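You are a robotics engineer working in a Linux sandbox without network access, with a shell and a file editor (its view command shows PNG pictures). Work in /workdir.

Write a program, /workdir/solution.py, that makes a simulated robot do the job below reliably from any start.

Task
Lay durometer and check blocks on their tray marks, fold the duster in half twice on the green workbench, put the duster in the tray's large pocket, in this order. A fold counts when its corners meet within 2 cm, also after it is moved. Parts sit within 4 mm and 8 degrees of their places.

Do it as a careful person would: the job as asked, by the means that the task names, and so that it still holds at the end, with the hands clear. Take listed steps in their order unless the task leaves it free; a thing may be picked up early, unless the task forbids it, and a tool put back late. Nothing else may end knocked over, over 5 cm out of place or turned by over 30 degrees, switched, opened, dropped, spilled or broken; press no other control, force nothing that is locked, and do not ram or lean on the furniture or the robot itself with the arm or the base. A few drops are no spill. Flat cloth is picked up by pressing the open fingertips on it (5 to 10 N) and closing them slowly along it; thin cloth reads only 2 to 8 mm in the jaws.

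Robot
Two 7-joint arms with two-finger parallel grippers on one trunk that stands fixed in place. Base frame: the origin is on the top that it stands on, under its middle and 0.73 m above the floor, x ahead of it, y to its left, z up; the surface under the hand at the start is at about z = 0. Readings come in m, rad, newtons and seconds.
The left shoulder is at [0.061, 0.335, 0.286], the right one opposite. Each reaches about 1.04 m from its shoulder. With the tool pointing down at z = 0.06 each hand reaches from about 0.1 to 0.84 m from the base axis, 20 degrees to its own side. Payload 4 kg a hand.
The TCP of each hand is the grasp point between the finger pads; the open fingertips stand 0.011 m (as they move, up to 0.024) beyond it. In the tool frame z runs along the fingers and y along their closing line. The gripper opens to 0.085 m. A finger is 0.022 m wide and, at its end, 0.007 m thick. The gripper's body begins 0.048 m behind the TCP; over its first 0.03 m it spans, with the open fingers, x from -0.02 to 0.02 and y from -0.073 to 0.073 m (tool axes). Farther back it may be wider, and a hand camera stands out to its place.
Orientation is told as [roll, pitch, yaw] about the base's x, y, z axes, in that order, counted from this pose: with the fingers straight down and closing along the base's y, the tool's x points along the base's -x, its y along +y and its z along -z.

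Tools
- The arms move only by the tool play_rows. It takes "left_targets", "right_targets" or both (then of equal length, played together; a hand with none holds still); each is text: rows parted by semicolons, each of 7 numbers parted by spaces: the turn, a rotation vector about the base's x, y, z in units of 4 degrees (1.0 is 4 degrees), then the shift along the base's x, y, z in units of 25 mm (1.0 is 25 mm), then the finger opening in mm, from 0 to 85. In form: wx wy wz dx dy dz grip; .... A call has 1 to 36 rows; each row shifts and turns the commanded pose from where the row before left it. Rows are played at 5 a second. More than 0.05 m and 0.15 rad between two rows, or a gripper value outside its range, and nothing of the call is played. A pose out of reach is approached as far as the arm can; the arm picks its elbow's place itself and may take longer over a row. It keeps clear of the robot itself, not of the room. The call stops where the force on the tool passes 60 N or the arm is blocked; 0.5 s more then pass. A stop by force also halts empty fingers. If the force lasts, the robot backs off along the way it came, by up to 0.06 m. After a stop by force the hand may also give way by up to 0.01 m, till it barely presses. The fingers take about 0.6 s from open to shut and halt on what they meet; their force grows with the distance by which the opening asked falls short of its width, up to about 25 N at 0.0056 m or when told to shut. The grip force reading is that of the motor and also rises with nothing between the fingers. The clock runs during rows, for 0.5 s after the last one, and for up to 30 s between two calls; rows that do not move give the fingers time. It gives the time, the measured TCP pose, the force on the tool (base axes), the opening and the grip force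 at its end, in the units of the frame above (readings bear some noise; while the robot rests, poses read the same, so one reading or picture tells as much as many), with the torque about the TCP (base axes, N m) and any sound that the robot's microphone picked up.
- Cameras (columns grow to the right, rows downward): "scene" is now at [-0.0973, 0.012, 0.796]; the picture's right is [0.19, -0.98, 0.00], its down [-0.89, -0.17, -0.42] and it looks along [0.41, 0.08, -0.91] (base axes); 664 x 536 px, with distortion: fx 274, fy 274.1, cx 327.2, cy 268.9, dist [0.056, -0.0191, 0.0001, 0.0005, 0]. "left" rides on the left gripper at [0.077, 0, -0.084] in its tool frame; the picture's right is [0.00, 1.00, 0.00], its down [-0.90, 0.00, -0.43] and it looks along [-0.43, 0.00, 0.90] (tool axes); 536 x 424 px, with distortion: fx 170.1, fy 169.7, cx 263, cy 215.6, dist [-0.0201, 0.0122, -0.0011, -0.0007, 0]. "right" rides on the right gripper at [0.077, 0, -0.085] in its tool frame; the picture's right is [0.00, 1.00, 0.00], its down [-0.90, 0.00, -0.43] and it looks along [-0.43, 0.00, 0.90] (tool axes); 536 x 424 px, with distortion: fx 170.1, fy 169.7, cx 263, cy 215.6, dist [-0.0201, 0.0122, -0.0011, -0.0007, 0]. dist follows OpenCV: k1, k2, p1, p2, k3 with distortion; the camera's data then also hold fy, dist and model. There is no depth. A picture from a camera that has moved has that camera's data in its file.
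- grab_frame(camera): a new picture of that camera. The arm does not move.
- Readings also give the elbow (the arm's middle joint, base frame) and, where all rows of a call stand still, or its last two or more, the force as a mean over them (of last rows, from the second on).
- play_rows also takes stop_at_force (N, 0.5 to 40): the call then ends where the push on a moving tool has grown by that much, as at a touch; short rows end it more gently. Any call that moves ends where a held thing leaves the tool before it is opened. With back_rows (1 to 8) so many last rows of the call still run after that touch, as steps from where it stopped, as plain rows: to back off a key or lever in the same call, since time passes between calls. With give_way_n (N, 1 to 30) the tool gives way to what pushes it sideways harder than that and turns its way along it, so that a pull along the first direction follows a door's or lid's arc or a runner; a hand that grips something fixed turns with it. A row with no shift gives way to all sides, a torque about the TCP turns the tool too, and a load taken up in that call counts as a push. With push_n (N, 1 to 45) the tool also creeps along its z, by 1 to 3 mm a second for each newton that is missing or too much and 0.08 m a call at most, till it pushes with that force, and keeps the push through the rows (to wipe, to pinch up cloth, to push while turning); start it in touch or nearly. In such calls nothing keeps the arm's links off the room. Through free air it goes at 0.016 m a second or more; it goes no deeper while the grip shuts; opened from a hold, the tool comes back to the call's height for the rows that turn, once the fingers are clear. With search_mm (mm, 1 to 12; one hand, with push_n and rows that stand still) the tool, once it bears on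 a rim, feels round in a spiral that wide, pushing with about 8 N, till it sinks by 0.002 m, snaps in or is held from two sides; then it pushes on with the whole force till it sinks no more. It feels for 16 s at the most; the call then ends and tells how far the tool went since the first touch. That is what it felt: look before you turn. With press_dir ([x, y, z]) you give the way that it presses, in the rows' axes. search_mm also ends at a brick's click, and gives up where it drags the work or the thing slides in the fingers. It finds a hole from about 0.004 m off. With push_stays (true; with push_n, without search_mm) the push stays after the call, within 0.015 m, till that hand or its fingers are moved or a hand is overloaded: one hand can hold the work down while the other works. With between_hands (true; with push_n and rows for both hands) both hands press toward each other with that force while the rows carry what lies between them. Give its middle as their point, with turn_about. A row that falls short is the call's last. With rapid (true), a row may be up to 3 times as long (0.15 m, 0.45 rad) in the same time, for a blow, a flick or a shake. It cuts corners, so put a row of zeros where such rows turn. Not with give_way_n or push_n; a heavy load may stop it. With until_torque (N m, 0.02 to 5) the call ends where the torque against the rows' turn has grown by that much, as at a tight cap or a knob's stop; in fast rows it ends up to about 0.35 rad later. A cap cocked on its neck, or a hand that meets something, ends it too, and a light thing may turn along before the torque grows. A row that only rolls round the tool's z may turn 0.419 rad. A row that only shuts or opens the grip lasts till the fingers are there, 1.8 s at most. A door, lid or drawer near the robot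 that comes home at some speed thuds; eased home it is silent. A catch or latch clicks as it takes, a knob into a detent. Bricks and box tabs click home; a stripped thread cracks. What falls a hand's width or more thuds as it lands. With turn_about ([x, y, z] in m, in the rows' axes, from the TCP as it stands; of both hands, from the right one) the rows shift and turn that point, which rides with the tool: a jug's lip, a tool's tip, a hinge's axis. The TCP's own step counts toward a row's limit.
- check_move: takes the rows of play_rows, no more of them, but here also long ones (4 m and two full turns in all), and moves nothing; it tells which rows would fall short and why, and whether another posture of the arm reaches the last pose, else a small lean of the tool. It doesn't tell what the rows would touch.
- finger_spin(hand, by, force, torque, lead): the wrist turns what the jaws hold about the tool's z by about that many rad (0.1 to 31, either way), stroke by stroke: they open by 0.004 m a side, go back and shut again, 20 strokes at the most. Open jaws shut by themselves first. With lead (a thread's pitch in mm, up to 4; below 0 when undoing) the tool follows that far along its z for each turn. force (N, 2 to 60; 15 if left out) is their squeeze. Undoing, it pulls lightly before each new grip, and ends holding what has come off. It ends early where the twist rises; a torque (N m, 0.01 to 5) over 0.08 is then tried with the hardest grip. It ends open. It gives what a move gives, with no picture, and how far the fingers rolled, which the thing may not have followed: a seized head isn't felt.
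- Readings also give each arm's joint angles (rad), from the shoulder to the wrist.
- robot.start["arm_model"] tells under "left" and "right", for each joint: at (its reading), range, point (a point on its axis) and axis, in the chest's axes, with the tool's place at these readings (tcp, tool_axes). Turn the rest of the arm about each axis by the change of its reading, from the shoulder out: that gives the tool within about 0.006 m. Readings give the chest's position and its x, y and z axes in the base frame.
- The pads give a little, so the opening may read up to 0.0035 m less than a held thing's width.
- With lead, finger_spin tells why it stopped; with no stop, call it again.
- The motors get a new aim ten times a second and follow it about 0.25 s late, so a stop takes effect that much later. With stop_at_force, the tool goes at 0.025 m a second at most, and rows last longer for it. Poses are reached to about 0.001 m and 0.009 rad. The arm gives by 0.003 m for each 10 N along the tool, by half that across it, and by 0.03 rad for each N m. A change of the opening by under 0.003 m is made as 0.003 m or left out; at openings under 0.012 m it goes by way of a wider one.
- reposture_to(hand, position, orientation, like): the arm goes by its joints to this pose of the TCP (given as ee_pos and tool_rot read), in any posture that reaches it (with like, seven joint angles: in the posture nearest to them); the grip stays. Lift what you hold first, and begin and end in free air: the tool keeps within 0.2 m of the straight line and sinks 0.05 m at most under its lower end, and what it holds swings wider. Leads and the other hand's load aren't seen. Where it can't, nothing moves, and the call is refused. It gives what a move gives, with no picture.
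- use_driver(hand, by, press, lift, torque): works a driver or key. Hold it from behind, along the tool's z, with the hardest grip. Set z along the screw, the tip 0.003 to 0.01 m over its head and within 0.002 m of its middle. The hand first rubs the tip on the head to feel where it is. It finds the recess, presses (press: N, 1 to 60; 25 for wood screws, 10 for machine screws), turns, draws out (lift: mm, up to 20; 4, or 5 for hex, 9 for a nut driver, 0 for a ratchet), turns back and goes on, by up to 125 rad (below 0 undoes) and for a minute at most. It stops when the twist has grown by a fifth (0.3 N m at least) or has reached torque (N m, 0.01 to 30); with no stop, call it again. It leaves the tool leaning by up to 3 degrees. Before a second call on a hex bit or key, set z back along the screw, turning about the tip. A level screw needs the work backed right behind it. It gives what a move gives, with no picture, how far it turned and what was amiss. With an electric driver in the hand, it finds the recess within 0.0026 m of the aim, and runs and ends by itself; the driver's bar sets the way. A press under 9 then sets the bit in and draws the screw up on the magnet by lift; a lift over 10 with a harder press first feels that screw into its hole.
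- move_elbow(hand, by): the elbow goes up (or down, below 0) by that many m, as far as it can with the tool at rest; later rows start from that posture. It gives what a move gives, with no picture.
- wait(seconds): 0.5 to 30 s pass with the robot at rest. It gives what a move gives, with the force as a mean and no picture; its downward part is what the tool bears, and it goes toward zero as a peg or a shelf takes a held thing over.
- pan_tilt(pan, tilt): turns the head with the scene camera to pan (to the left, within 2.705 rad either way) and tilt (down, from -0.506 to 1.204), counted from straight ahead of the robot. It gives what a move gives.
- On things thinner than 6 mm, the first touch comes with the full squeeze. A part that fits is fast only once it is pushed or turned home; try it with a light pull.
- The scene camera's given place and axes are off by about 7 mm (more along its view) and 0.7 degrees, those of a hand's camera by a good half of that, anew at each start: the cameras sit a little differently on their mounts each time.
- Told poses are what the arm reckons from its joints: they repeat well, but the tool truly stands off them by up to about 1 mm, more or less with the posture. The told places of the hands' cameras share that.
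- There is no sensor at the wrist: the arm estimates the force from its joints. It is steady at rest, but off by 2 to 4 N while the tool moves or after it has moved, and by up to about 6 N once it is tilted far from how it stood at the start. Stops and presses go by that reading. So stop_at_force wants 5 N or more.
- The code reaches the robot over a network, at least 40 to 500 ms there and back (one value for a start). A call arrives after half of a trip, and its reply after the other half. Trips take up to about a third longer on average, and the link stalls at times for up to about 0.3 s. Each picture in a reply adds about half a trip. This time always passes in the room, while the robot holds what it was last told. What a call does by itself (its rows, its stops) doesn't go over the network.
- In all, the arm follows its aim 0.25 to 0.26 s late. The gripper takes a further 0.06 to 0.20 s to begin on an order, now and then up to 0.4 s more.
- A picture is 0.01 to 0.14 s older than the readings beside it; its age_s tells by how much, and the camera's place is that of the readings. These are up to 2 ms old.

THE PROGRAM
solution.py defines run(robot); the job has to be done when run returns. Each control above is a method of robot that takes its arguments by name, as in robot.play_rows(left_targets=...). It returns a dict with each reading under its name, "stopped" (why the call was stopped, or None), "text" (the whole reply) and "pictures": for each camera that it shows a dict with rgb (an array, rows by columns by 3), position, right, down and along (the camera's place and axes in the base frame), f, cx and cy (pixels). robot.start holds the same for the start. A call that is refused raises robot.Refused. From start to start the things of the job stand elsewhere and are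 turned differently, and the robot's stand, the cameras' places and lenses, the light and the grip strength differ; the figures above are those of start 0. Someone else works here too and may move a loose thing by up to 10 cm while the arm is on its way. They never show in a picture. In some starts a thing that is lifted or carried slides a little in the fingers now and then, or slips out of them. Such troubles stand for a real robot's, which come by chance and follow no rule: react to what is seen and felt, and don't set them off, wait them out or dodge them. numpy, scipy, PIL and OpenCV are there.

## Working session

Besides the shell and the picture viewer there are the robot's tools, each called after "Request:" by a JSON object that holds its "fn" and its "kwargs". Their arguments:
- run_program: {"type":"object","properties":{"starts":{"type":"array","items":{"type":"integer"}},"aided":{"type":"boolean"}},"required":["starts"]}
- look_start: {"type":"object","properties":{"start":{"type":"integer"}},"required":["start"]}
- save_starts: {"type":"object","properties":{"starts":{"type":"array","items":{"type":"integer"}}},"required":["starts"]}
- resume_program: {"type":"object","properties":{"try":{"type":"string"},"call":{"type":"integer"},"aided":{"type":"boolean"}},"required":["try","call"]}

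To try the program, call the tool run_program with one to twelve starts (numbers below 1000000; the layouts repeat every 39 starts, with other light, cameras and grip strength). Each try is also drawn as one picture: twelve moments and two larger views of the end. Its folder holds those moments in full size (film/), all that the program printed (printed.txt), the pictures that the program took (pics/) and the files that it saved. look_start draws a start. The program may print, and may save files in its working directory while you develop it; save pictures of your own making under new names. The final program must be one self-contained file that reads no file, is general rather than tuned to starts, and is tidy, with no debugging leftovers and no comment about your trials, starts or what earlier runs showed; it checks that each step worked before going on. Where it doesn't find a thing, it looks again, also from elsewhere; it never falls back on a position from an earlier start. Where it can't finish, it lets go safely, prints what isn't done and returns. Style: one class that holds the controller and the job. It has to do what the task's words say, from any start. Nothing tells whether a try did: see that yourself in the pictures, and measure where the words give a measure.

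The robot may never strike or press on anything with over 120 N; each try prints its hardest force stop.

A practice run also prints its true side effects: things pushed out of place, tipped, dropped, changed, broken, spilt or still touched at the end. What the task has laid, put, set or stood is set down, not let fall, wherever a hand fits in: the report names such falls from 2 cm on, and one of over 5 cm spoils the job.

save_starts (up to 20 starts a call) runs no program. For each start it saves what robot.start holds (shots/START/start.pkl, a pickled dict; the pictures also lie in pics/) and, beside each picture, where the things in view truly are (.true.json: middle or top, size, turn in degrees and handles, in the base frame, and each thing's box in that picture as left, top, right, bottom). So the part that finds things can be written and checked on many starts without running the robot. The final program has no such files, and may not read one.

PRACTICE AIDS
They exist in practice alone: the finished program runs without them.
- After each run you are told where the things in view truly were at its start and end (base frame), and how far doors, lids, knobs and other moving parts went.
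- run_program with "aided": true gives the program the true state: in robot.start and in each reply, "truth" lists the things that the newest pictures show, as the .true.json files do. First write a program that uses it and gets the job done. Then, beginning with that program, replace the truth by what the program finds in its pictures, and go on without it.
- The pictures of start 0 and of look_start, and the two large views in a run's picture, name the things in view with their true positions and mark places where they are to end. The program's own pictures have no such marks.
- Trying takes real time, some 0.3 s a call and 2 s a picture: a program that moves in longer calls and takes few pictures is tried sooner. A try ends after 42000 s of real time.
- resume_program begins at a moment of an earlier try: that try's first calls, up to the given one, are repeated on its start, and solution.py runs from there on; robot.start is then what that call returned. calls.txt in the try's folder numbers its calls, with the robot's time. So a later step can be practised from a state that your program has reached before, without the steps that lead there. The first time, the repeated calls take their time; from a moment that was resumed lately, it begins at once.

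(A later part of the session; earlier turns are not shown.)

```bash
cd /workdir; ls; ls src dev; wc -l src/*.py
```

```text
dev
pics
runs
shots
solution.py
src
start0
v
dev:
base.py
cl.py
cl.sh
crop.py
ds.py
e1.py
e10.py
e11.py
e12.py
e2.py
e3.py
e4.py
e5.py
e6.py
e7.py
e8.py
e9.py
enh.py
fing.py
geo.py
hooks.py
jaw.py
lib.py
lv.py
mk.sh
mock.py
mont.py
p1.py
src_041
t.py
t2.py
t_edge.py
t_heap.py
t_lab.py
t_over.py
t_sheet.py
trace.py
u1.py
u2.py
view.py
x1.py
x2.py
x3.py
x4.py
x5.py
zoom.py

src:
a_head.py
c_motion.py
d_vision.py
e_parts.py
f_cloth.py
g_unfold.py
h_fold.py
  272 src/a_head.py
  159 src/c_motion.py
  264 src/d_vision.py
  294 src/e_parts.py
  163 src/f_cloth.py
  141 src/g_unfold.py
   76 src/h_fold.py
 1369 total
```

```bash
cd /workdir; cat src/a_head.py src/c_motion.py
```

```text
import math
from collections import namedtuple

import cv2
import numpy as np
from scipy.optimize import least_squares
from scipy.spatial.transform import Rotation

PI = math.pi
HANDS = ("left", "right")
DOWN = np.diag([-1.0, 1.0, -1.0])
UP = np.array([0.0, 0.0, 1.0])
LEVEL = np.zeros(2)

# The robot
SHOULDER = {"left": np.array([0.061, 0.335, 0.286]), "right": np.array([0.061, -0.335, 0.286])}
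POSTS = np.array([[0.0, 0.0], [0.061, 0.335], [0.061, -0.335]])
UPPER_ARM, FOREARM, TOOL = 0.421, 0.314, 0.31
FINGER = 0.007
CAMERA_OFFSET = 0.077
CRUISE, CARRY = 0.11, 0.042
PARKING = {"left": np.array([0.42, 0.44, 0.22]), "right": np.array([0.33, -0.60, 0.22])}

# The parts. Their own x runs along the label or from the dial to the foot; the jaws close across it.
Shape = namedtuple("Shape", "height width grip_along grip_height radius")
BLOCK = Shape(0.020, 0.030, 0.0, 0.0095, 0.022)
SHAPES = {"durometer": Shape(0.024, 0.026, 0.011, 0.004, 0.057), "yellow": BLOCK, "red": BLOCK, "blue": BLOCK}
BLOCKS = ("yellow", "red", "blue")
DIAL_RADIUS, DIAL_OFFSET = 0.023, 0.0265

# The tray. Its x runs along the row of marks and its y from the marks to the pocket.
TRAY_HALF = np.array([0.125, 0.155])
POCKET_FLOOR, RECESS_FLOOR, RIM = 0.008, 0.011, 0.03
MARKS = {"durometer": (-0.055, -0.107), "yellow": (0.020, -0.107), "red": (0.0585, -0.107), "blue": (0.097, -0.107)}
POCKET, POCKET_HALF = np.array([0.0, 0.043]), np.array([0.117, 0.104])

# The duster. A corner is pinched along its bisector, with the outer finger covering FOOT of the tip.
SIDE = 0.33
FOOT, CORNER_OPENING = 0.006, 44.0
INSET = FOOT + CORNER_OPENING / 1000

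# Ranges of hue, saturation and value in pictures balanced so that the bench has BENCH_RGB.
BENCH_RGB = np.array([0.53, 0.59, 0.43])
COLOURS = {
    "green": ((62, 115), (0.13, 0.50), (0.20, 2.0)),
    "orange": ((17, 37), (0.62, 1.0), (0.12, 2.0)),
    "yellow": ((40, 60), (0.55, 1.0), (0.22, 2.0)),
    "red": ((-15, 18), (0.50, 1.0), (0.12, 2.0)),
    "blue": ((190, 240), (0.25, 1.0), (0.10, 2.0)),
    "teal": ((124, 190), (0.15, 1.0), (0.10, 0.6)),
    "white": ((-60, 300), (0.0, 0.33), (0.55, 2.0)),
    "dark": ((-60, 300), (0.0, 1.0), (0.0, 0.40)),
}

View = namedtuple("View", "rgb place axes lens")
Plan = namedtuple("Plan", "grid rgb hsv seen step")
Place = namedtuple("Place", "point angle base")
Grasp = namedtuple("Grasp", "hand yaw pitch final")
Hold = namedtuple("Hold", "hand name pitch offset turn")
Corner = namedtuple("Corner", "tip inward angle blunt")
Pinch = namedtuple("Pinch", "anchor outward yaw opening")
Sheet = namedtuple("Sheet", "edge middle half angle corners")


def wrap(angle, period=2 * PI):
    return (angle + period / 2) % period - period / 2


def unit(vector):
    vector = np.asarray(vector, float)
    return vector / max(np.linalg.norm(vector), 1e-9)


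def distance(a, b):
    return np.linalg.norm(np.asarray(a)[..., :2] - np.asarray(b)[..., :2], axis=-1)


def heading(vector):
    return math.atan2(vector[1], vector[0])


def towards(angle):
    return np.array([math.cos(angle), math.sin(angle)])


def normal(vector):
    return np.array([-vector[1], vector[0]])


def frame(angle):
    """Rows: the two level axes of something that is turned by this angle."""
    return np.array([towards(angle), normal(towards(angle))])


def at(point, z):
    return np.array([point[0], point[1], z])


def outside(points, corners):
    """About how far the points lie outside the convex hull of the corners; below 0 inside."""
    corners = np.asarray(corners)
    hull = corners[cv2.convexHull(corners.astype(np.float32), returnPoints=False)[:, 0]]
    sides = np.roll(hull, -1, axis=0) - hull
    normals = np.stack([sides[:, 1], -sides[:, 0]], 1) / np.maximum(np.linalg.norm(sides, axis=1), 1e-9)[:, None]
    return (np.asarray(points)[..., :2] @ normals.T - (hull * normals).sum(1)).max(-1)


def rectangle(centre, half, angle):
    return centre + (np.array([[1, 1], [-1, 1], [-1, -1], [1, -1]]) * half) @ frame(angle)


def tip_depth(opening):
    """How far the fingertips stand beyond the TCP at this opening (mm)."""
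    return 0.024 - 0.013 * (opening / 85.0) ** 2.3


def attitude(yaw, tilt):
    """Tool axes for a turn about the vertical followed by a lean (a level rotation vector)."""
    return (Rotation.from_rotvec([tilt[0], tilt[1], 0]) * Rotation.from_rotvec([0, 0, yaw])).as_matrix() @ DOWN


def way(position=None, yaw=None, grip=None, tilt=None):
    """A waypoint. What is left out stays as it is; the lean is then the least that reaches."""
    return position, yaw, grip, tilt


def project(view, points):
    """The pixels at which points of the base frame appear."""
    local = (points - view.place) @ view.axes.T
    depth = np.maximum(local[..., 2], 1e-3)
    x, y = np.clip(local[..., 0] / depth, -2.5, 2.5), np.clip(local[..., 1] / depth, -2.5, 2.5)
    fx, fy, cx, cy, k1, k2, p1, p2, k3 = view.lens
    r2 = x * x + y * y
    radial = 1 + r2 * (k1 + r2 * (k2 + r2 * k3))
    pixels = np.stack([fx * (x * radial + 2 * p1 * x * y + p2 * (r2 + 2 * x * x)) + cx,
                       fy * (y * radial + 2 * p2 * x * y + p1 * (r2 + 2 * y * y)) + cy], -1)
    return np.where((r2 < 3.6)[..., None], pixels, -1.0)


def along_ray(view, points, z_from, z_to):
    """Where the lines of sight through points at one height pass another height."""
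    return view.place[:2] + (points - view.place[:2]) * (view.place[2] - z_to) / (view.place[2] - z_from)


def plan_view(view, centre, half, z, step):
    """The picture redrawn as a map of the level plane at height z."""
    half = np.broadcast_to(half, 2)
    xs, ys = (centre[k] + np.arange(-half[k], half[k], step) for k in (0, 1))
    grid = np.stack(np.meshgrid(xs, ys, indexing="ij"), -1)
    pixels = project(view, np.dstack([grid, np.full(grid.shape[:2], z)])).astype(np.float32)
    rgb = cv2.remap(view.rgb, pixels, None, cv2.INTER_LINEAR)
    hsv = cv2.cvtColor(rgb, cv2.COLOR_RGB2HSV)
    hsv[..., 0] = (hsv[..., 0] + 60) % 360 - 60
    seen = ((pixels > 1) & (pixels < np.array(view.rgb.shape[1::-1]) - 2)).all(-1)
    return Plan(grid, rgb, hsv, seen, step)


def coloured(plan, *colours):
    mask = np.zeros_like(plan.seen)
    for colour in colours:
        low, high = np.array(COLOURS[colour]).T
        mask |= ((plan.hsv >= low) & (plan.hsv <= high)).all(-1)
    return mask & plan.seen


def grown(plan, mask, by):
    """The mask widened by a length, or narrowed if that is below 0."""
    size = 2 * max(1, round(abs(by) / plan.step)) + 1
    kernel = cv2.getStructuringElement(cv2.MORPH_ELLIPSE, (size, size))
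    return (cv2.dilate if by > 0 else cv2.erode)(mask.astype(np.uint8), kernel) > 0


def opened(plan, mask, by):
    return grown(plan, grown(plan, mask, -by), by)


def closed(plan, mask, by):
    return grown(plan, grown(plan, mask, by), -by)


def patches(plan, mask, least, most=np.inf):
    """The connected patches of a mask whose area lies between the limits, holes filled, largest first."""
    contours = cv2.findContours(mask.astype(np.uint8), cv2.RETR_EXTERNAL, cv2.CHAIN_APPROX_NONE)[0]
    areas = [(cv2.contourArea(contour) + len(contour) / 2) * plan.step ** 2 for contour in contours]
    return [cv2.drawContours(np.zeros(mask.shape, np.uint8), contours, int(k), 1, -1) > 0
            for k in np.argsort(areas)[::-1] if least <= areas[k] <= most]


def contour(plan, patch):
    """The points along the patch's edge, in order."""
    longest = max(cv2.findContours(patch.astype(np.uint8), cv2.RETR_EXTERNAL, cv2.CHAIN_APPROX_NONE)[0], key=len)
    return plan.grid[longest[:, 0, 1], longest[:, 0, 0]]


def rim(plan, patch):
    return patch & ~grown(plan, patch, -plan.step)


def share_around(plan, patch, mask, near=0.003, far=0.010):
    """Which share of the patch's surroundings the mask covers."""
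    return mask[grown(plan, patch, far) & ~grown(plan, patch, near)].mean()


def main_axis(points, weights=None):
    return np.linalg.eigh(np.cov(points.T, aweights=weights))[1][:, 1]


def enclosed(edge):
    return cv2.contourArea(edge.astype(np.float32))


def box_around(edge):
    """The smallest rectangle around the points: its middle, its half sides and its turn, within 45 degrees."""
    middle, sides, degrees = cv2.minAreaRect(edge.astype(np.float32))
    quarters = round(degrees / 90)
    return np.array(middle), np.roll(sides, quarters) / 2, math.radians(degrees - 90 * quarters)


def corner_of(edge, guess, inward, reach=0.06):
    """The corner of an outline near the guess, with the angle of its flanks and how far the tip falls short of their crossing."""
    near = np.flatnonzero(distance(edge, guess) < reach)
    if len(near) == 0:
        return None
    for _ in range(3):
        index = near[(edge[near] @ inward).argmin()]
        flanks = []
        for sense in (1, -1):
            run = np.roll(edge, -index, axis=0)[::sense]
            lengths = np.maximum.accumulate(distance(run, edge[index]))
            flank = run[(lengths > 0.022) & (lengths < 0.075)]
            if len(flank) < 5:
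                return None
            axis = main_axis(flank)
            flanks.append((flank.mean(0), axis * np.sign(axis @ (flank.mean(0) - edge[index]))))
        (first, along_first), (second, along_second) = flanks
        inward = unit(along_first + along_second)
    tip = edge[near[edge[near] @ inward < edge[index] @ inward + 0.002]].mean(0)
    tip += inward * ((edge[index] - tip) @ inward)
    crossing = first + along_first * np.linalg.lstsq(np.array([along_first, -along_second]).T, second - first, rcond=None)[0][0]
    return Corner(tip, inward, math.acos(np.clip(along_first @ along_second, -1, 1)), distance(tip, crossing))


def sharp_corners(edge):
    """The square and pointed corners of an outline."""
    polygon = cv2.approxPolyDP(edge.astype(np.float32), 0.006, True)[:, 0]
    corners = []
    for before, point, after in zip(np.roll(polygon, 1, axis=0), polygon, np.roll(polygon, -1, axis=0)):
        inward = unit(unit(before - point) + unit(after - point))
        corner = corner_of(edge, point, inward, 0.02) if inward @ (edge.mean(0) - point) > 0 else None
        if corner and is_sharp(corner, 2.0) and all(distance(corner.tip, other.tip) > 0.03 for other in corners):
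            corners.append(corner)
    return corners


def is_sharp(corner, slack=1.0):
    return abs(corner.angle - PI / 2) < 0.2 * slack and corner.blunt < 0.007 * slack


def sheet_of(edge):
    """The rectangle that fits an outline best. Its corners run from far left by near left to far right."""
    middle, half, angle = box_around(edge)
    fit = least_squares(lambda x: outside(edge, rectangle(x[:2], x[2:4], x[4])), [*middle, *half, angle],
                        x_scale=[1, 1, 1, 1, 6], loss="cauchy", f_scale=0.002).x
    middle, half, angle = fit[:2], fit[2:4], fit[4]
    return Sheet(edge, middle, half, angle, [Corner(tip, towards(angle + (2 * k - 3) * PI / 4), PI / 2, distance(edge, tip).min())
                                             for k, tip in enumerate(rectangle(middle, half, angle))])


class Setback(Exception):
    """A step did not work out as it should."""


class Job:
    def __init__(self, robot):
        self.robot = robot
        self.state = dict(robot.start)
        self.grip = {hand: min(85.0, 1000 * robot.start[hand + "_width"]) for hand in HANDS}
        self.aim = {}
        self.mounts = {camera: np.zeros(6) for camera in robot.start["pictures"]}
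        self.gains = {camera: self.balance(camera, picture) for camera, picture in robot.start["pictures"].items()}
        self.calibrated = set()
        self.bench = self.far_edge = self.tray = self.heap = self.sight = self.hold = None
        self.places, self.finger_side = {}, {}

    # ------------------------------------------------------------------ arms

    def position(self, hand):
        return np.array(self.state[hand + "_ee_pos"])

    def width(self, hand):
        return self.state[hand + "_width"]

    def azimuth(self, hand, point):
        return heading(np.asarray(point)[:2] - SHOULDER[hand][:2])

    def radius(self, hand, point):
        return distance(point, SHOULDER[hand])

    def pose(self, hand):
        """Position, yaw and lean. The yaw is unwrapped so that it follows the last joint."""
        turn = Rotation.from_euler("xyz", self.state[hand + "_tool_rot"]).as_matrix()
        tilt = unit(np.cross(UP, turn[:, 2])) * math.acos(min(1.0, turn[2, 2]))
        yaw = heading((Rotation.from_rotvec(-tilt).as_matrix() @ turn)[:, 0])
        position = self.position(hand)
        azimuth = self.azimuth(hand, position)
        forearm = heading(position + TOOL * turn[:, 2] - self.state[hand + "_elbow"])
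        roll = self.state[hand + "_joint angles"][6]
        guess = PI + azimuth + wrap(forearm - azimuth) + (-roll if hand == "left" else roll)
        return np.array([*position, guess + wrap(yaw - guess), tilt[0], tilt[1]])

    def easy_yaw(self, hand, point):
        """The yaw at which the last joint is in the middle of its range."""
        return self.azimuth(hand, point) + PI + (-0.35 if hand == "left" else 0.35)

    def yaw_for(self, hand, point, yaw, period=PI):
        """Of the equivalent yaws, one well within the wrist's range and near the present one."""
        easy, now = self.easy_yaw(hand, point), self.pose(hand)[3]
        choices = [yaw + k * period for k in range(-8, 9)]
        return min(choices, key=lambda y: abs(y - now) + 20 * max(0.0, abs(y - easy) - 2.15))

    def strain(self, hand, position, tilt):
        """How far the wrist is outside the range that the arm reaches with ease, 0 inside."""
        along = attitude(0.0, tilt)[:, 2]
        wrist = np.asarray(position) - TOOL * along - SHOULDER[hand]
        level, span = math.hypot(wrist[0], wrist[1]), np.linalg.norm(wrist)
        bend = (span ** 2 + FOREARM ** 2 - UPPER_ARM ** 2) / (2 * span * FOREARM)
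        slope = math.atan2(wrist[2], level) - math.acos(np.clip(bend, -1, 1))
        forearm = at(unit(wrist[:2]) * math.cos(slope), math.sin(slope))
        kink = math.acos(np.clip(forearm @ along, -1, 1))
        return max(0.0, 0.262 - span, span - 0.70, 0.2 * (kink - 1.85))

    def lean(self, hand, position, axis=None):
        """The least lean about the given level axis (else away from the shoulder) that reaches."""
        if axis is None:
            axis = -normal(towards(self.azimuth(hand, position)))
        tilts = [sign * angle * axis for angle in np.arange(0, 1.0, 0.02) for sign in (1, -1)]
        strains = []
        for tilt in tilts:
            strains.append(self.strain(hand, position[:3], tilt))
            if strains[-1] == 0:
                break
        return tilts[int(np.argmin(strains))]

    def move(self, paths, step=0.045, turn=0.135, hold=0, pressing=False, **options):
        """Takes the hands through their waypoints together. True if they came to the last ones.

        A hand that presses on something lags its aim, so its rows count from that aim.
        """
        paths = {hand: path if isinstance(path, list) else [path] for hand, path in paths.items()}
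        aim = {hand: self.aim[hand] if pressing else self.pose(hand) for hand in paths}
        rows = {hand: [] for hand in paths}
        for k in range(max(len(path) for path in paths.values())):
            goals, count = {}, 1
            for hand, path in paths.items():
                goal = aim[hand].copy()
                if k < len(path):
                    position, yaw, grip, tilt = path[k]
                    goal[:3] = goal[:3] if position is None else position
                    goal[3] = goal[3] if yaw is None else yaw
                    if tilt is not None or position is not None:
                        goal[4:] = self.lean(hand, goal) if tilt is None else tilt
                    self.grip[hand] = self.grip[hand] if grip is None else grip
                goals[hand], change = goal, goal - aim[hand]
                length = step[k] if isinstance(step, list) else step
                count = max(count, math.ceil(np.linalg.norm(change[:3]) / length),
                            math.ceil(np.linalg.norm(change[3:]) / turn))
            for hand, goal in goals.items():
                poses = np.linspace(aim[hand], goal, count + 1)
                for a, b in zip(poses, poses[1:]):
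                    spin = Rotation.from_matrix(attitude(b[3], b[4:]) @ attitude(a[3], a[4:]).T).as_rotvec()
                    rows[hand].append([*np.degrees(spin) / 4, *(b[:3] - a[:3]) / 0.025, self.grip[hand]])
                aim[hand] = goal
        for hand in rows:
            rows[hand] += [[0] * 6 + [self.grip[hand]]] * hold
        self.aim.update(aim)
        return self.play(rows, **options) and all(self.arrived(hand) for hand in paths)

    def play(self, rows, **options):
        for first in range(0, len(next(iter(rows.values()))), 36):
            targets = {hand + "_targets": ";".join(" ".join("%.4f" % v for v in row) for row in part[first:first + 36])
                       for hand, part in rows.items()}
            self.state.update(self.robot.play_rows(**targets, **options))
            if self.state["stopped"]:
                return False
        return True

    def arrived(self, hand):
        miss = self.pose(hand) - self.aim[hand]
        return np.linalg.norm(miss[:3]) < 0.008 and np.abs(miss[3:]).max() < 0.06

    def line(self, hand, start, goal, yaw_from, yaw_to):
        """Positions and yaws along a straight line, on which the last joint turns evenly."""
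        points = np.linspace(start, goal, math.ceil(distance(start, goal) / 0.09) + 2)[:, :3]
        twists = np.linspace(yaw_from - self.easy_yaw(hand, start), yaw_to - self.easy_yaw(hand, goal), len(points))
        return [(point, self.easy_yaw(hand, point) + twist) for point, twist in zip(points, twists)][1:]

    def travel(self, goals):
        """Takes empty hands to their waypoints, above everything that lies on the bench."""
        paths = {}
        for hand, (position, yaw, grip, tilt) in goals.items():
            now = self.pose(hand)
            floor = CRUISE if distance(now, position) > 0.12 else min(CRUISE, position[2])
            start, end = at(now, max(now[2], floor)), at(position, max(position[2], floor))
            stations = self.line(hand, start, end, now[3], now[3] if yaw is None else yaw)[:-1]
            paths[hand] = [way(start, tilt=now[4:])] * int(start[2] > now[2] + 0.035)
            paths[hand] += [way(point, turn, grip) for point, turn in stations] + [way(position, yaw, grip, tilt)]
        arrived = not paths or self.move(paths, step=0.049, turn=0.145, hold=1)
        for hand in paths:
            if self.position(hand)[2] > 0.2:
                self.raise_elbow(hand)
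        return arrived

    def raise_elbow(self, hand):
        """Restores the usual posture, elbow above the line to the hand, if the arm has drifted from it."""
        joints, position = self.state[hand + "_joint angles"], self.position(hand)
        if joints[1] < 0.05 or abs(joints[2]) > 1.1:
            azimuth = self.azimuth(hand, position)
            roll = (self.pose(hand)[3] - PI - azimuth) * (-1 if hand == "left" else 1)
            try:
                self.state.update(self.robot.reposture_to(hand=hand, position=position.tolist(), orientation=self.state[hand + "_tool_rot"],
                                                          like=[-azimuth, 0.4, 0.0, joints[3], 0.0, 1.0, roll]))
            except self.robot.Refused as refusal:
                print("the %s arm keeps its posture: %s" % (hand, refusal))

    def twist(self, hand):
        return self.pose(hand)[3] - self.easy_yaw(hand, self.position(hand))

    def parking(self, *hands):
        """Waypoints out of the way, for those of the hands that are not there yet."""
        return {hand: way(PARKING[hand], self.easy_yaw(hand, PARKING[hand]) + np.clip(self.twist(hand), -1.5, 1.5))
                for hand in hands if np.linalg.norm(self.position(hand) - PARKING[hand]) > 0.02}
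```

```bash
cd /workdir; cat src/d_vision.py
```

```text
    # --------------------------------------------------------------- cameras

    def view(self, camera, picture, gain=1.0):
        """A picture with its camera's pose, corrected by what is known of the mount."""
        axes = Rotation.from_matrix([picture["right"], picture["down"], picture["along"]])
        mount = self.mounts[camera]
        lens = [picture["f"], picture.get("fy", picture["f"]), picture["cx"], picture["cy"], *picture.get("dist", [0] * 5)]
        return View((picture["rgb"] * (gain / 255)).astype(np.float32), picture["position"] + axes.inv().apply(mount[:3]),
                    (Rotation.from_rotvec(mount[3:]) * axes).as_matrix(), lens)

    def look(self, camera):
        return self.view(camera, self.robot.grab_frame(camera=camera)["pictures"][camera], self.gains[camera])

    def balance(self, camera, picture):
        """The gains that give the bench its standard colour in this camera."""
        plan = plan_view(self.view(camera, picture), (0.3, 0.0), (0.2, 0.4), 0.0, 0.005)
        red, green, blue = np.moveaxis(plan.rgb, -1, 0)
        return BENCH_RGB / np.median(plan.rgb[(green > 0.93 * red) & (green > 1.12 * blue) & (green > 0.2)], axis=0)

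    def viewpoint(self, hand, point, z, yaw=None, ahead=CAMERA_OFFSET):
        """A waypoint at height z from which the point lies so far beside the tool's axis, on the camera's side."""
        now, axis, options = self.pose(hand)[3], -normal(towards(self.azimuth(hand, point))), []
        for turn in self.easy_yaw(hand, point) + np.linspace(-2.2, 2.2, 15) if yaw is None else [yaw]:
            for lean in sorted(np.arange(-0.7, 0.71, 0.1), key=abs):
                axes = attitude(turn, lean * axis)
                beside = at(point, 0.0) - ahead * axes[:, 0]
                position = beside + axes[:, 2] * (z - beside[2]) / axes[2, 2]
                strain = self.strain(hand, position, lean * axis)
                options.append((100 * strain + abs(lean) + 0.1 * abs(turn - now), way(position, turn, None, lean * axis)))
                if strain == 0:
                    break
        return min(options, key=lambda option: option[0])[1]

    def look_at(self, hand, point, z, yaw=None, ahead=CAMERA_OFFSET):
        """Takes a picture of the point with one hand, while the other makes room."""
        other = HANDS[hand == "left"]
        self.travel({hand: self.viewpoint(hand, point, z, yaw, ahead), **self.parking(other)})
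        return self.look(hand)

    def calibrate(self, hand, point, z):
        """Finds how the hand's camera sits on its mount, from labels at height z seen from several sides."""
        easy, sightings = self.easy_yaw(hand, point), []
        stations = [(-1.9, 0.02, 0.10), (-0.9, 0.11, 0.08), (0.0, 0.02, 0.14), (0.9, 0.077, 0.08), (1.9, 0.05, 0.10)]
        for turn, ahead, height in stations[::1 if self.pose(hand)[3] < easy else -1]:
            view = self.look_at(hand, point, height, easy + turn, ahead)
            for colour in BLOCKS:
                label = self.label(view, colour, point, z, 0.055)
                if label is not None:
                    sightings.append((colour, view, view.axes @ (at(label, z) - view.place)))

        def misses(mount):
            hits = {}
            for colour, view, ray in sightings:
                place = view.place + view.axes.T @ mount[:3]
                ray = view.axes.T @ Rotation.from_rotvec(mount[3:]).inv().apply(ray)
                hits.setdefault(colour, []).append(place[:2] + ray[:2] * (z - place[2]) / ray[2])
            return np.concatenate([(hit - np.mean(hit, axis=0)).ravel() for hit in hits.values()])

        if len(sightings) >= 4:
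            doubt = np.array([0.003] * 3 + [0.005] * 3)
            fit = least_squares(lambda x: np.append(misses(x * doubt) / 0.0003, x), np.zeros(6), loss="soft_l1", f_scale=2)
            if np.median(np.abs(misses(fit.x * doubt))) < 0.0005:
                self.mounts[hand] += fit.x * doubt
                self.calibrated.add(hand)

    # ------------------------------------------------ finding parts and marks

    def lettered(self, view, colour, near, z, reach):
        """The nearest patch of a colour that bears white lettering: its map, its outline and its ink."""
        plan = plan_view(view, near, reach + 0.03, z, 0.001)
        found = patches(plan, closed(plan, opened(plan, coloured(plan, colour), 0.001), 0.005), 0.0003, 0.003)
        for patch in sorted(found, key=lambda patch: distance(plan.grid[patch].mean(0), near)):
            middle = plan.grid[patch].mean(0)
            fine = plan_view(view, middle, 0.04, z, 0.0004)
            body = coloured(fine, colour) & (outside(fine.grid, plan.grid[patch]) < 0.003)
            body = opened(fine, body, 0.0005)
            if distance(middle, near) > reach or body.sum() < 1000:
                continue
            depth = -outside(fine.grid, fine.grid[rim(fine, body)])
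            ground = np.median(fine.rgb[body], axis=0)
            pale = fine.rgb[..., ground.argmin()] / (fine.rgb[..., ground.argmax()] + 0.03)
            pale = (pale - np.median(pale[body])) * (depth > 0.0015)
            peak = np.percentile(pale[depth > 0.0015], 96)
            if peak > 0.18:
                return fine, rim(fine, depth > 0) & grown(fine, body, 0.001), np.clip(pale - 0.5 * peak, 0, peak / 2)
        return None

    def lettering(self, plan, ink):
        """The middle of a line of lettering and the line's direction."""
        points, weights = plan.grid[ink > 0], ink[ink > 0]
        inside = np.ones(len(points), bool)
        for _ in range(3):
            middle, axis = np.average(points[inside], axis=0, weights=weights[inside]), main_axis(points[inside], weights[inside])
            inside = (np.abs((points - middle) @ frame(heading(axis)).T) < (0.016, 0.007)).all(1)
        return middle, heading(axis)

    def label(self, view, colour, near, z, reach):
        found = self.lettered(view, colour, near, z, reach)
        return self.lettering(found[0], found[2])[0] if found else None

    def square(self, view, colour, near, base, height, reach):
        """The place of a check block, or with no height of its mark, from its outline and lettering."""
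        top = base + height
        found = self.lettered(view, colour, near, top, reach)
        if found is None:
            return None
        plan, outline, ink = found
        edge = plan.grid[outline]

        def misses(x):
            corners = rectangle(x[:2], BLOCK.width / 2, x[2])
            return np.append(outside(edge, np.vstack([corners, along_ray(view, corners, base, top)])) - x[3], 3 * x[3])

        middle, angle = self.lettering(plan, ink)
        fit = least_squares(misses, [*middle, angle, 0.0], x_scale=[1, 1, 50, 1], loss="cauchy", f_scale=0.0004)
        point, angle = fit.x[:2], fit.x[2]
        if np.median(np.abs(fit.fun)) > 0.001 or distance(point, middle) > 0.005:
            return None
        # In a label such as "40 A" the space lies just past the middle.
        along, across = np.moveaxis((plan.grid - point) @ frame(angle).T, -1, 0)
        before, after = (ink[(np.abs(along - place) < 0.0015) & (np.abs(across) < 0.007)].sum() for place in (-0.0023, 0.0023))
        return Place(point, angle if before > after else wrap(angle + PI), base)

    def disc(self, view, centre, z):
        """The middle of a pale disc of the dial's size about here, if there is one."""
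        spokes = np.array([towards(angle) for angle in np.linspace(0, 2 * PI, 90, endpoint=False)])
        radii = DIAL_RADIUS + np.arange(-0.003, 0.003, 0.0001)
        for _ in range(2):
            points = centre + spokes[:, None] * radii[:, None]
            pixels = project(view, np.dstack([points, np.full(points.shape[:2], z)])).astype(np.float32)
            pale = cv2.remap(view.rgb, pixels, None, cv2.INTER_CUBIC).min(-1)
            edge = points[np.arange(len(spokes)), 5 + (pale[:, :-10] - pale[:, 10:]).argmax(1)]
            fit = least_squares(lambda x: distance(edge, x) - x[2], [*centre, DIAL_RADIUS], loss="cauchy", f_scale=0.0002)
            centre = fit.x[:2]
        return centre if np.mean(np.abs(fit.fun) < 0.0005) > 0.55 else None

    def durometer(self, view, near, base, reach):
        """The durometer's place, from its dial and its neck."""
        top = base + SHAPES["durometer"].height
        plan = plan_view(view, near, reach + 0.08, top, 0.001)
        radii = np.hypot(*np.mgrid[-28:29, -28:29]) * plan.step
        face, ring = (radii < DIAL_RADIUS - 0.001) * 1.0, (np.abs(radii - DIAL_RADIUS - 0.003) < 0.002) * 1.0
        dial_like = cv2.filter2D(plan.rgb.min(-1), -1, face / face.sum() - ring / ring.sum())
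        dial_like[distance(plan.grid, near) > reach + DIAL_OFFSET] = 0
        for _ in range(6):
            guess = plan.grid.reshape(-1, 2)[dial_like.argmax()]
            dial = self.disc(view, guess, top)
            axis = None if dial is None else self.neck(view, dial, base)
            if axis is not None:
                return Place(dial + DIAL_OFFSET * axis, heading(axis), base)
            dial_like[distance(plan.grid, guess) < 0.015] = 0
        return None

    def neck(self, view, dial, base):
        """The direction in which a teal neck leaves the dial. Its side shows too, so it is mapped at half its height."""
        plan = plan_view(view, dial, 0.07, base + 0.013, 0.001)
        ring = (np.abs(distance(plan.grid, dial) - 0.048) < 0.016) & plan.seen
        red, green, blue = plan.rgb[ring].T
        teal = np.clip((2 * green + blue - 3 * red) / (green + 0.1), -0.2, 0.4) - 0.4 * coloured(plan, "blue")[ring]
        axes, contrasts = np.array([towards(angle) for angle in np.arange(0, 2 * PI, 0.04)]), []
        for axis in axes:
            along, across = ((plan.grid[ring] - dial) @ np.array([axis, normal(axis)]).T).T
            bands = [teal[(np.abs(along - 0.046) < 0.011) & (np.abs(across - place) < half)]
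                     for place, half in ((0.0, 0.013), (-0.021, 0.005), (0.021, 0.005))]
            means = [band.sum() / max(len(band), 1) for band in bands]
            contrasts.append(means[0] - max(means[1:]) if means[0] > 0.03 else 0.0)
        best = np.argmax(contrasts)
        weights = np.clip(np.array(contrasts) - 0.6 * contrasts[best], 0, None) * (axes @ axes[best] > 0.9)
        return unit(weights @ axes) if contrasts[best] > 0.07 else None

    def keyhole(self, view, near, reach):
        """The place of the durometer's mark, from the disc and neck of its pale outline."""
        plan = plan_view(view, near, reach + 0.06, RECESS_FLOOR, 0.0007)
        for patch in patches(plan, coloured(plan, "white"), 0.0018, 0.004):
            depth = cv2.distanceTransform(patch.astype(np.uint8), cv2.DIST_L2, 5) * plan.step
            if abs(depth.max() - DIAL_RADIUS) > 0.003 or share_around(plan, patch, coloured(plan, "dark")) < 0.6:
                continue
            disc = self.disc(view, plan.grid.reshape(-1, 2)[depth.argmax()], RECESS_FLOOR)
            neck = [] if disc is None else plan.grid[patch & (np.abs(distance(plan.grid, disc) - 0.036) < 0.008)]
            if len(neck) > 300:
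                axis = unit(neck.mean(0) - disc)
                return Place(disc + DIAL_OFFSET * axis, heading(axis), RECESS_FLOOR)
        return None

    def part(self, view, name, near, base=0.0, reach=0.12):
        if name == "durometer":
            return self.durometer(view, near, base, reach)
        return self.square(view, name, near, base, BLOCK.height, reach)

    def mark(self, view, name, near, reach=0.12):
        if name == "durometer":
            return self.keyhole(view, near, reach)
        return self.square(view, name, near, RECESS_FLOOR, 0.0, reach)

    # ------------------------------------------------------------- overview

    def overview(self, view, z=0.01):
        return plan_view(view, (0.3, 0.0), (0.5, 0.85), z, 0.003)

    def bench_top(self, plan):
        red, green, blue = np.moveaxis(cv2.blur(plan.rgb, (3, 3)), -1, 0)
        return grown(plan, (green - red > 0.036) & (green - blue > 0.1) & (green > 0.42), -0.009)

    def find_bench(self, view):
        plan = self.overview(view, 0.0)
        points = plan.grid[np.any(patches(plan, self.bench_top(plan), 0.015), axis=0)]
        self.bench = rectangle((points.min(0) + points.max(0)) / 2, np.ptp(points, axis=0) / 2 + 0.012, 0.0)

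    def find_far_edge(self, views):
        """How far ahead the bench ends, which the hands' cameras see better than the head's."""
        ends = []
        for view in views:
            plan = plan_view(view, (self.bench[:, 0].max(), self.bench[:, 1].mean()), (0.1, 0.45), 0.0, 0.003)
            for patch in patches(plan, self.bench_top(plan), 0.002):
                ends += list(np.where(patch, plan.grid[..., 0], 0).max(0)[patch.any(0)])
        self.far_edge = np.median(ends) if ends else self.bench[:, 0].max() - 0.02

    def find_heap(self, view):
        """The outline of the duster, wherever it lies on the bench outside the tray."""
        plan = self.overview(view)
        cloth = coloured(plan, "orange") & (outside(plan.grid, self.bench) < 0.02)
        if self.tray:
            cloth &= outside(plan.grid, self.tray_outline()) > 0.015
        found = patches(plan, opened(plan, cloth, 0.003), 0.005)
        if found:
            self.heap = cv2.convexHull(plan.grid[found[0]].astype(np.float32))[:, 0].astype(float)
        return bool(found)

    def find_tray(self, view):
        """Finds the tray by its three coloured marks, which lie in a row on the dark foam."""
        plan = self.overview(view, RECESS_FLOOR)
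        on_bench = outside(plan.grid, self.bench) < 0.02
        spots = [[plan.grid[patch].mean(0) for patch in patches(plan, coloured(plan, colour) & on_bench, 0.00008, 0.002)]
                 for colour in BLOCKS]
        span = distance(MARKS["yellow"], MARKS["blue"])
        rows = [(abs(distance(first, last) - span) + distance((first + last) / 2, middle), middle, last - first)
                for first in spots[0] for middle in spots[1] for last in spots[2]]
        if not rows or min(row[0] for row in rows) > 0.016:
            return False
        _, middle, axis = min(rows, key=lambda row: row[0])
        self.note_mark("red", Place(middle, heading(axis), RECESS_FLOOR))
        return True

    def note_mark(self, name, mark):
        self.tray = Place(mark.point - MARKS[name] @ frame(mark.angle), mark.angle, 0.0)

    def in_tray(self, point):
        return self.tray.point + point @ frame(self.tray.angle)

    def tray_outline(self):
        return rectangle(self.tray.point, TRAY_HALF, self.tray.angle)

    def candidates(self, view, name):
        """Where the part may lie, the likeliest place first."""
        plan = self.overview(view)
        mask = coloured(plan, name) if name in BLOCKS else coloured(plan, "teal") & ~grown(plan, coloured(plan, "blue"), 0.009)
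        mask &= outside(plan.grid, self.bench) < 0.01
        green, found = coloured(plan, "green"), []
        for patch in patches(plan, mask, 0.0001, 0.004):
            point, area = plan.grid[patch].mean(0), patch.sum() * plan.step ** 2
            if distance(point, self.in_tray(MARKS[name])) > 0.025:
                found.append((min(area / 0.0007, 1.0) * (0.15 + share_around(plan, patch, green, 0.006, 0.015)), point))
        return [point for score, point in sorted(found, key=lambda entry: -entry[0]) if score > 0.08]
```

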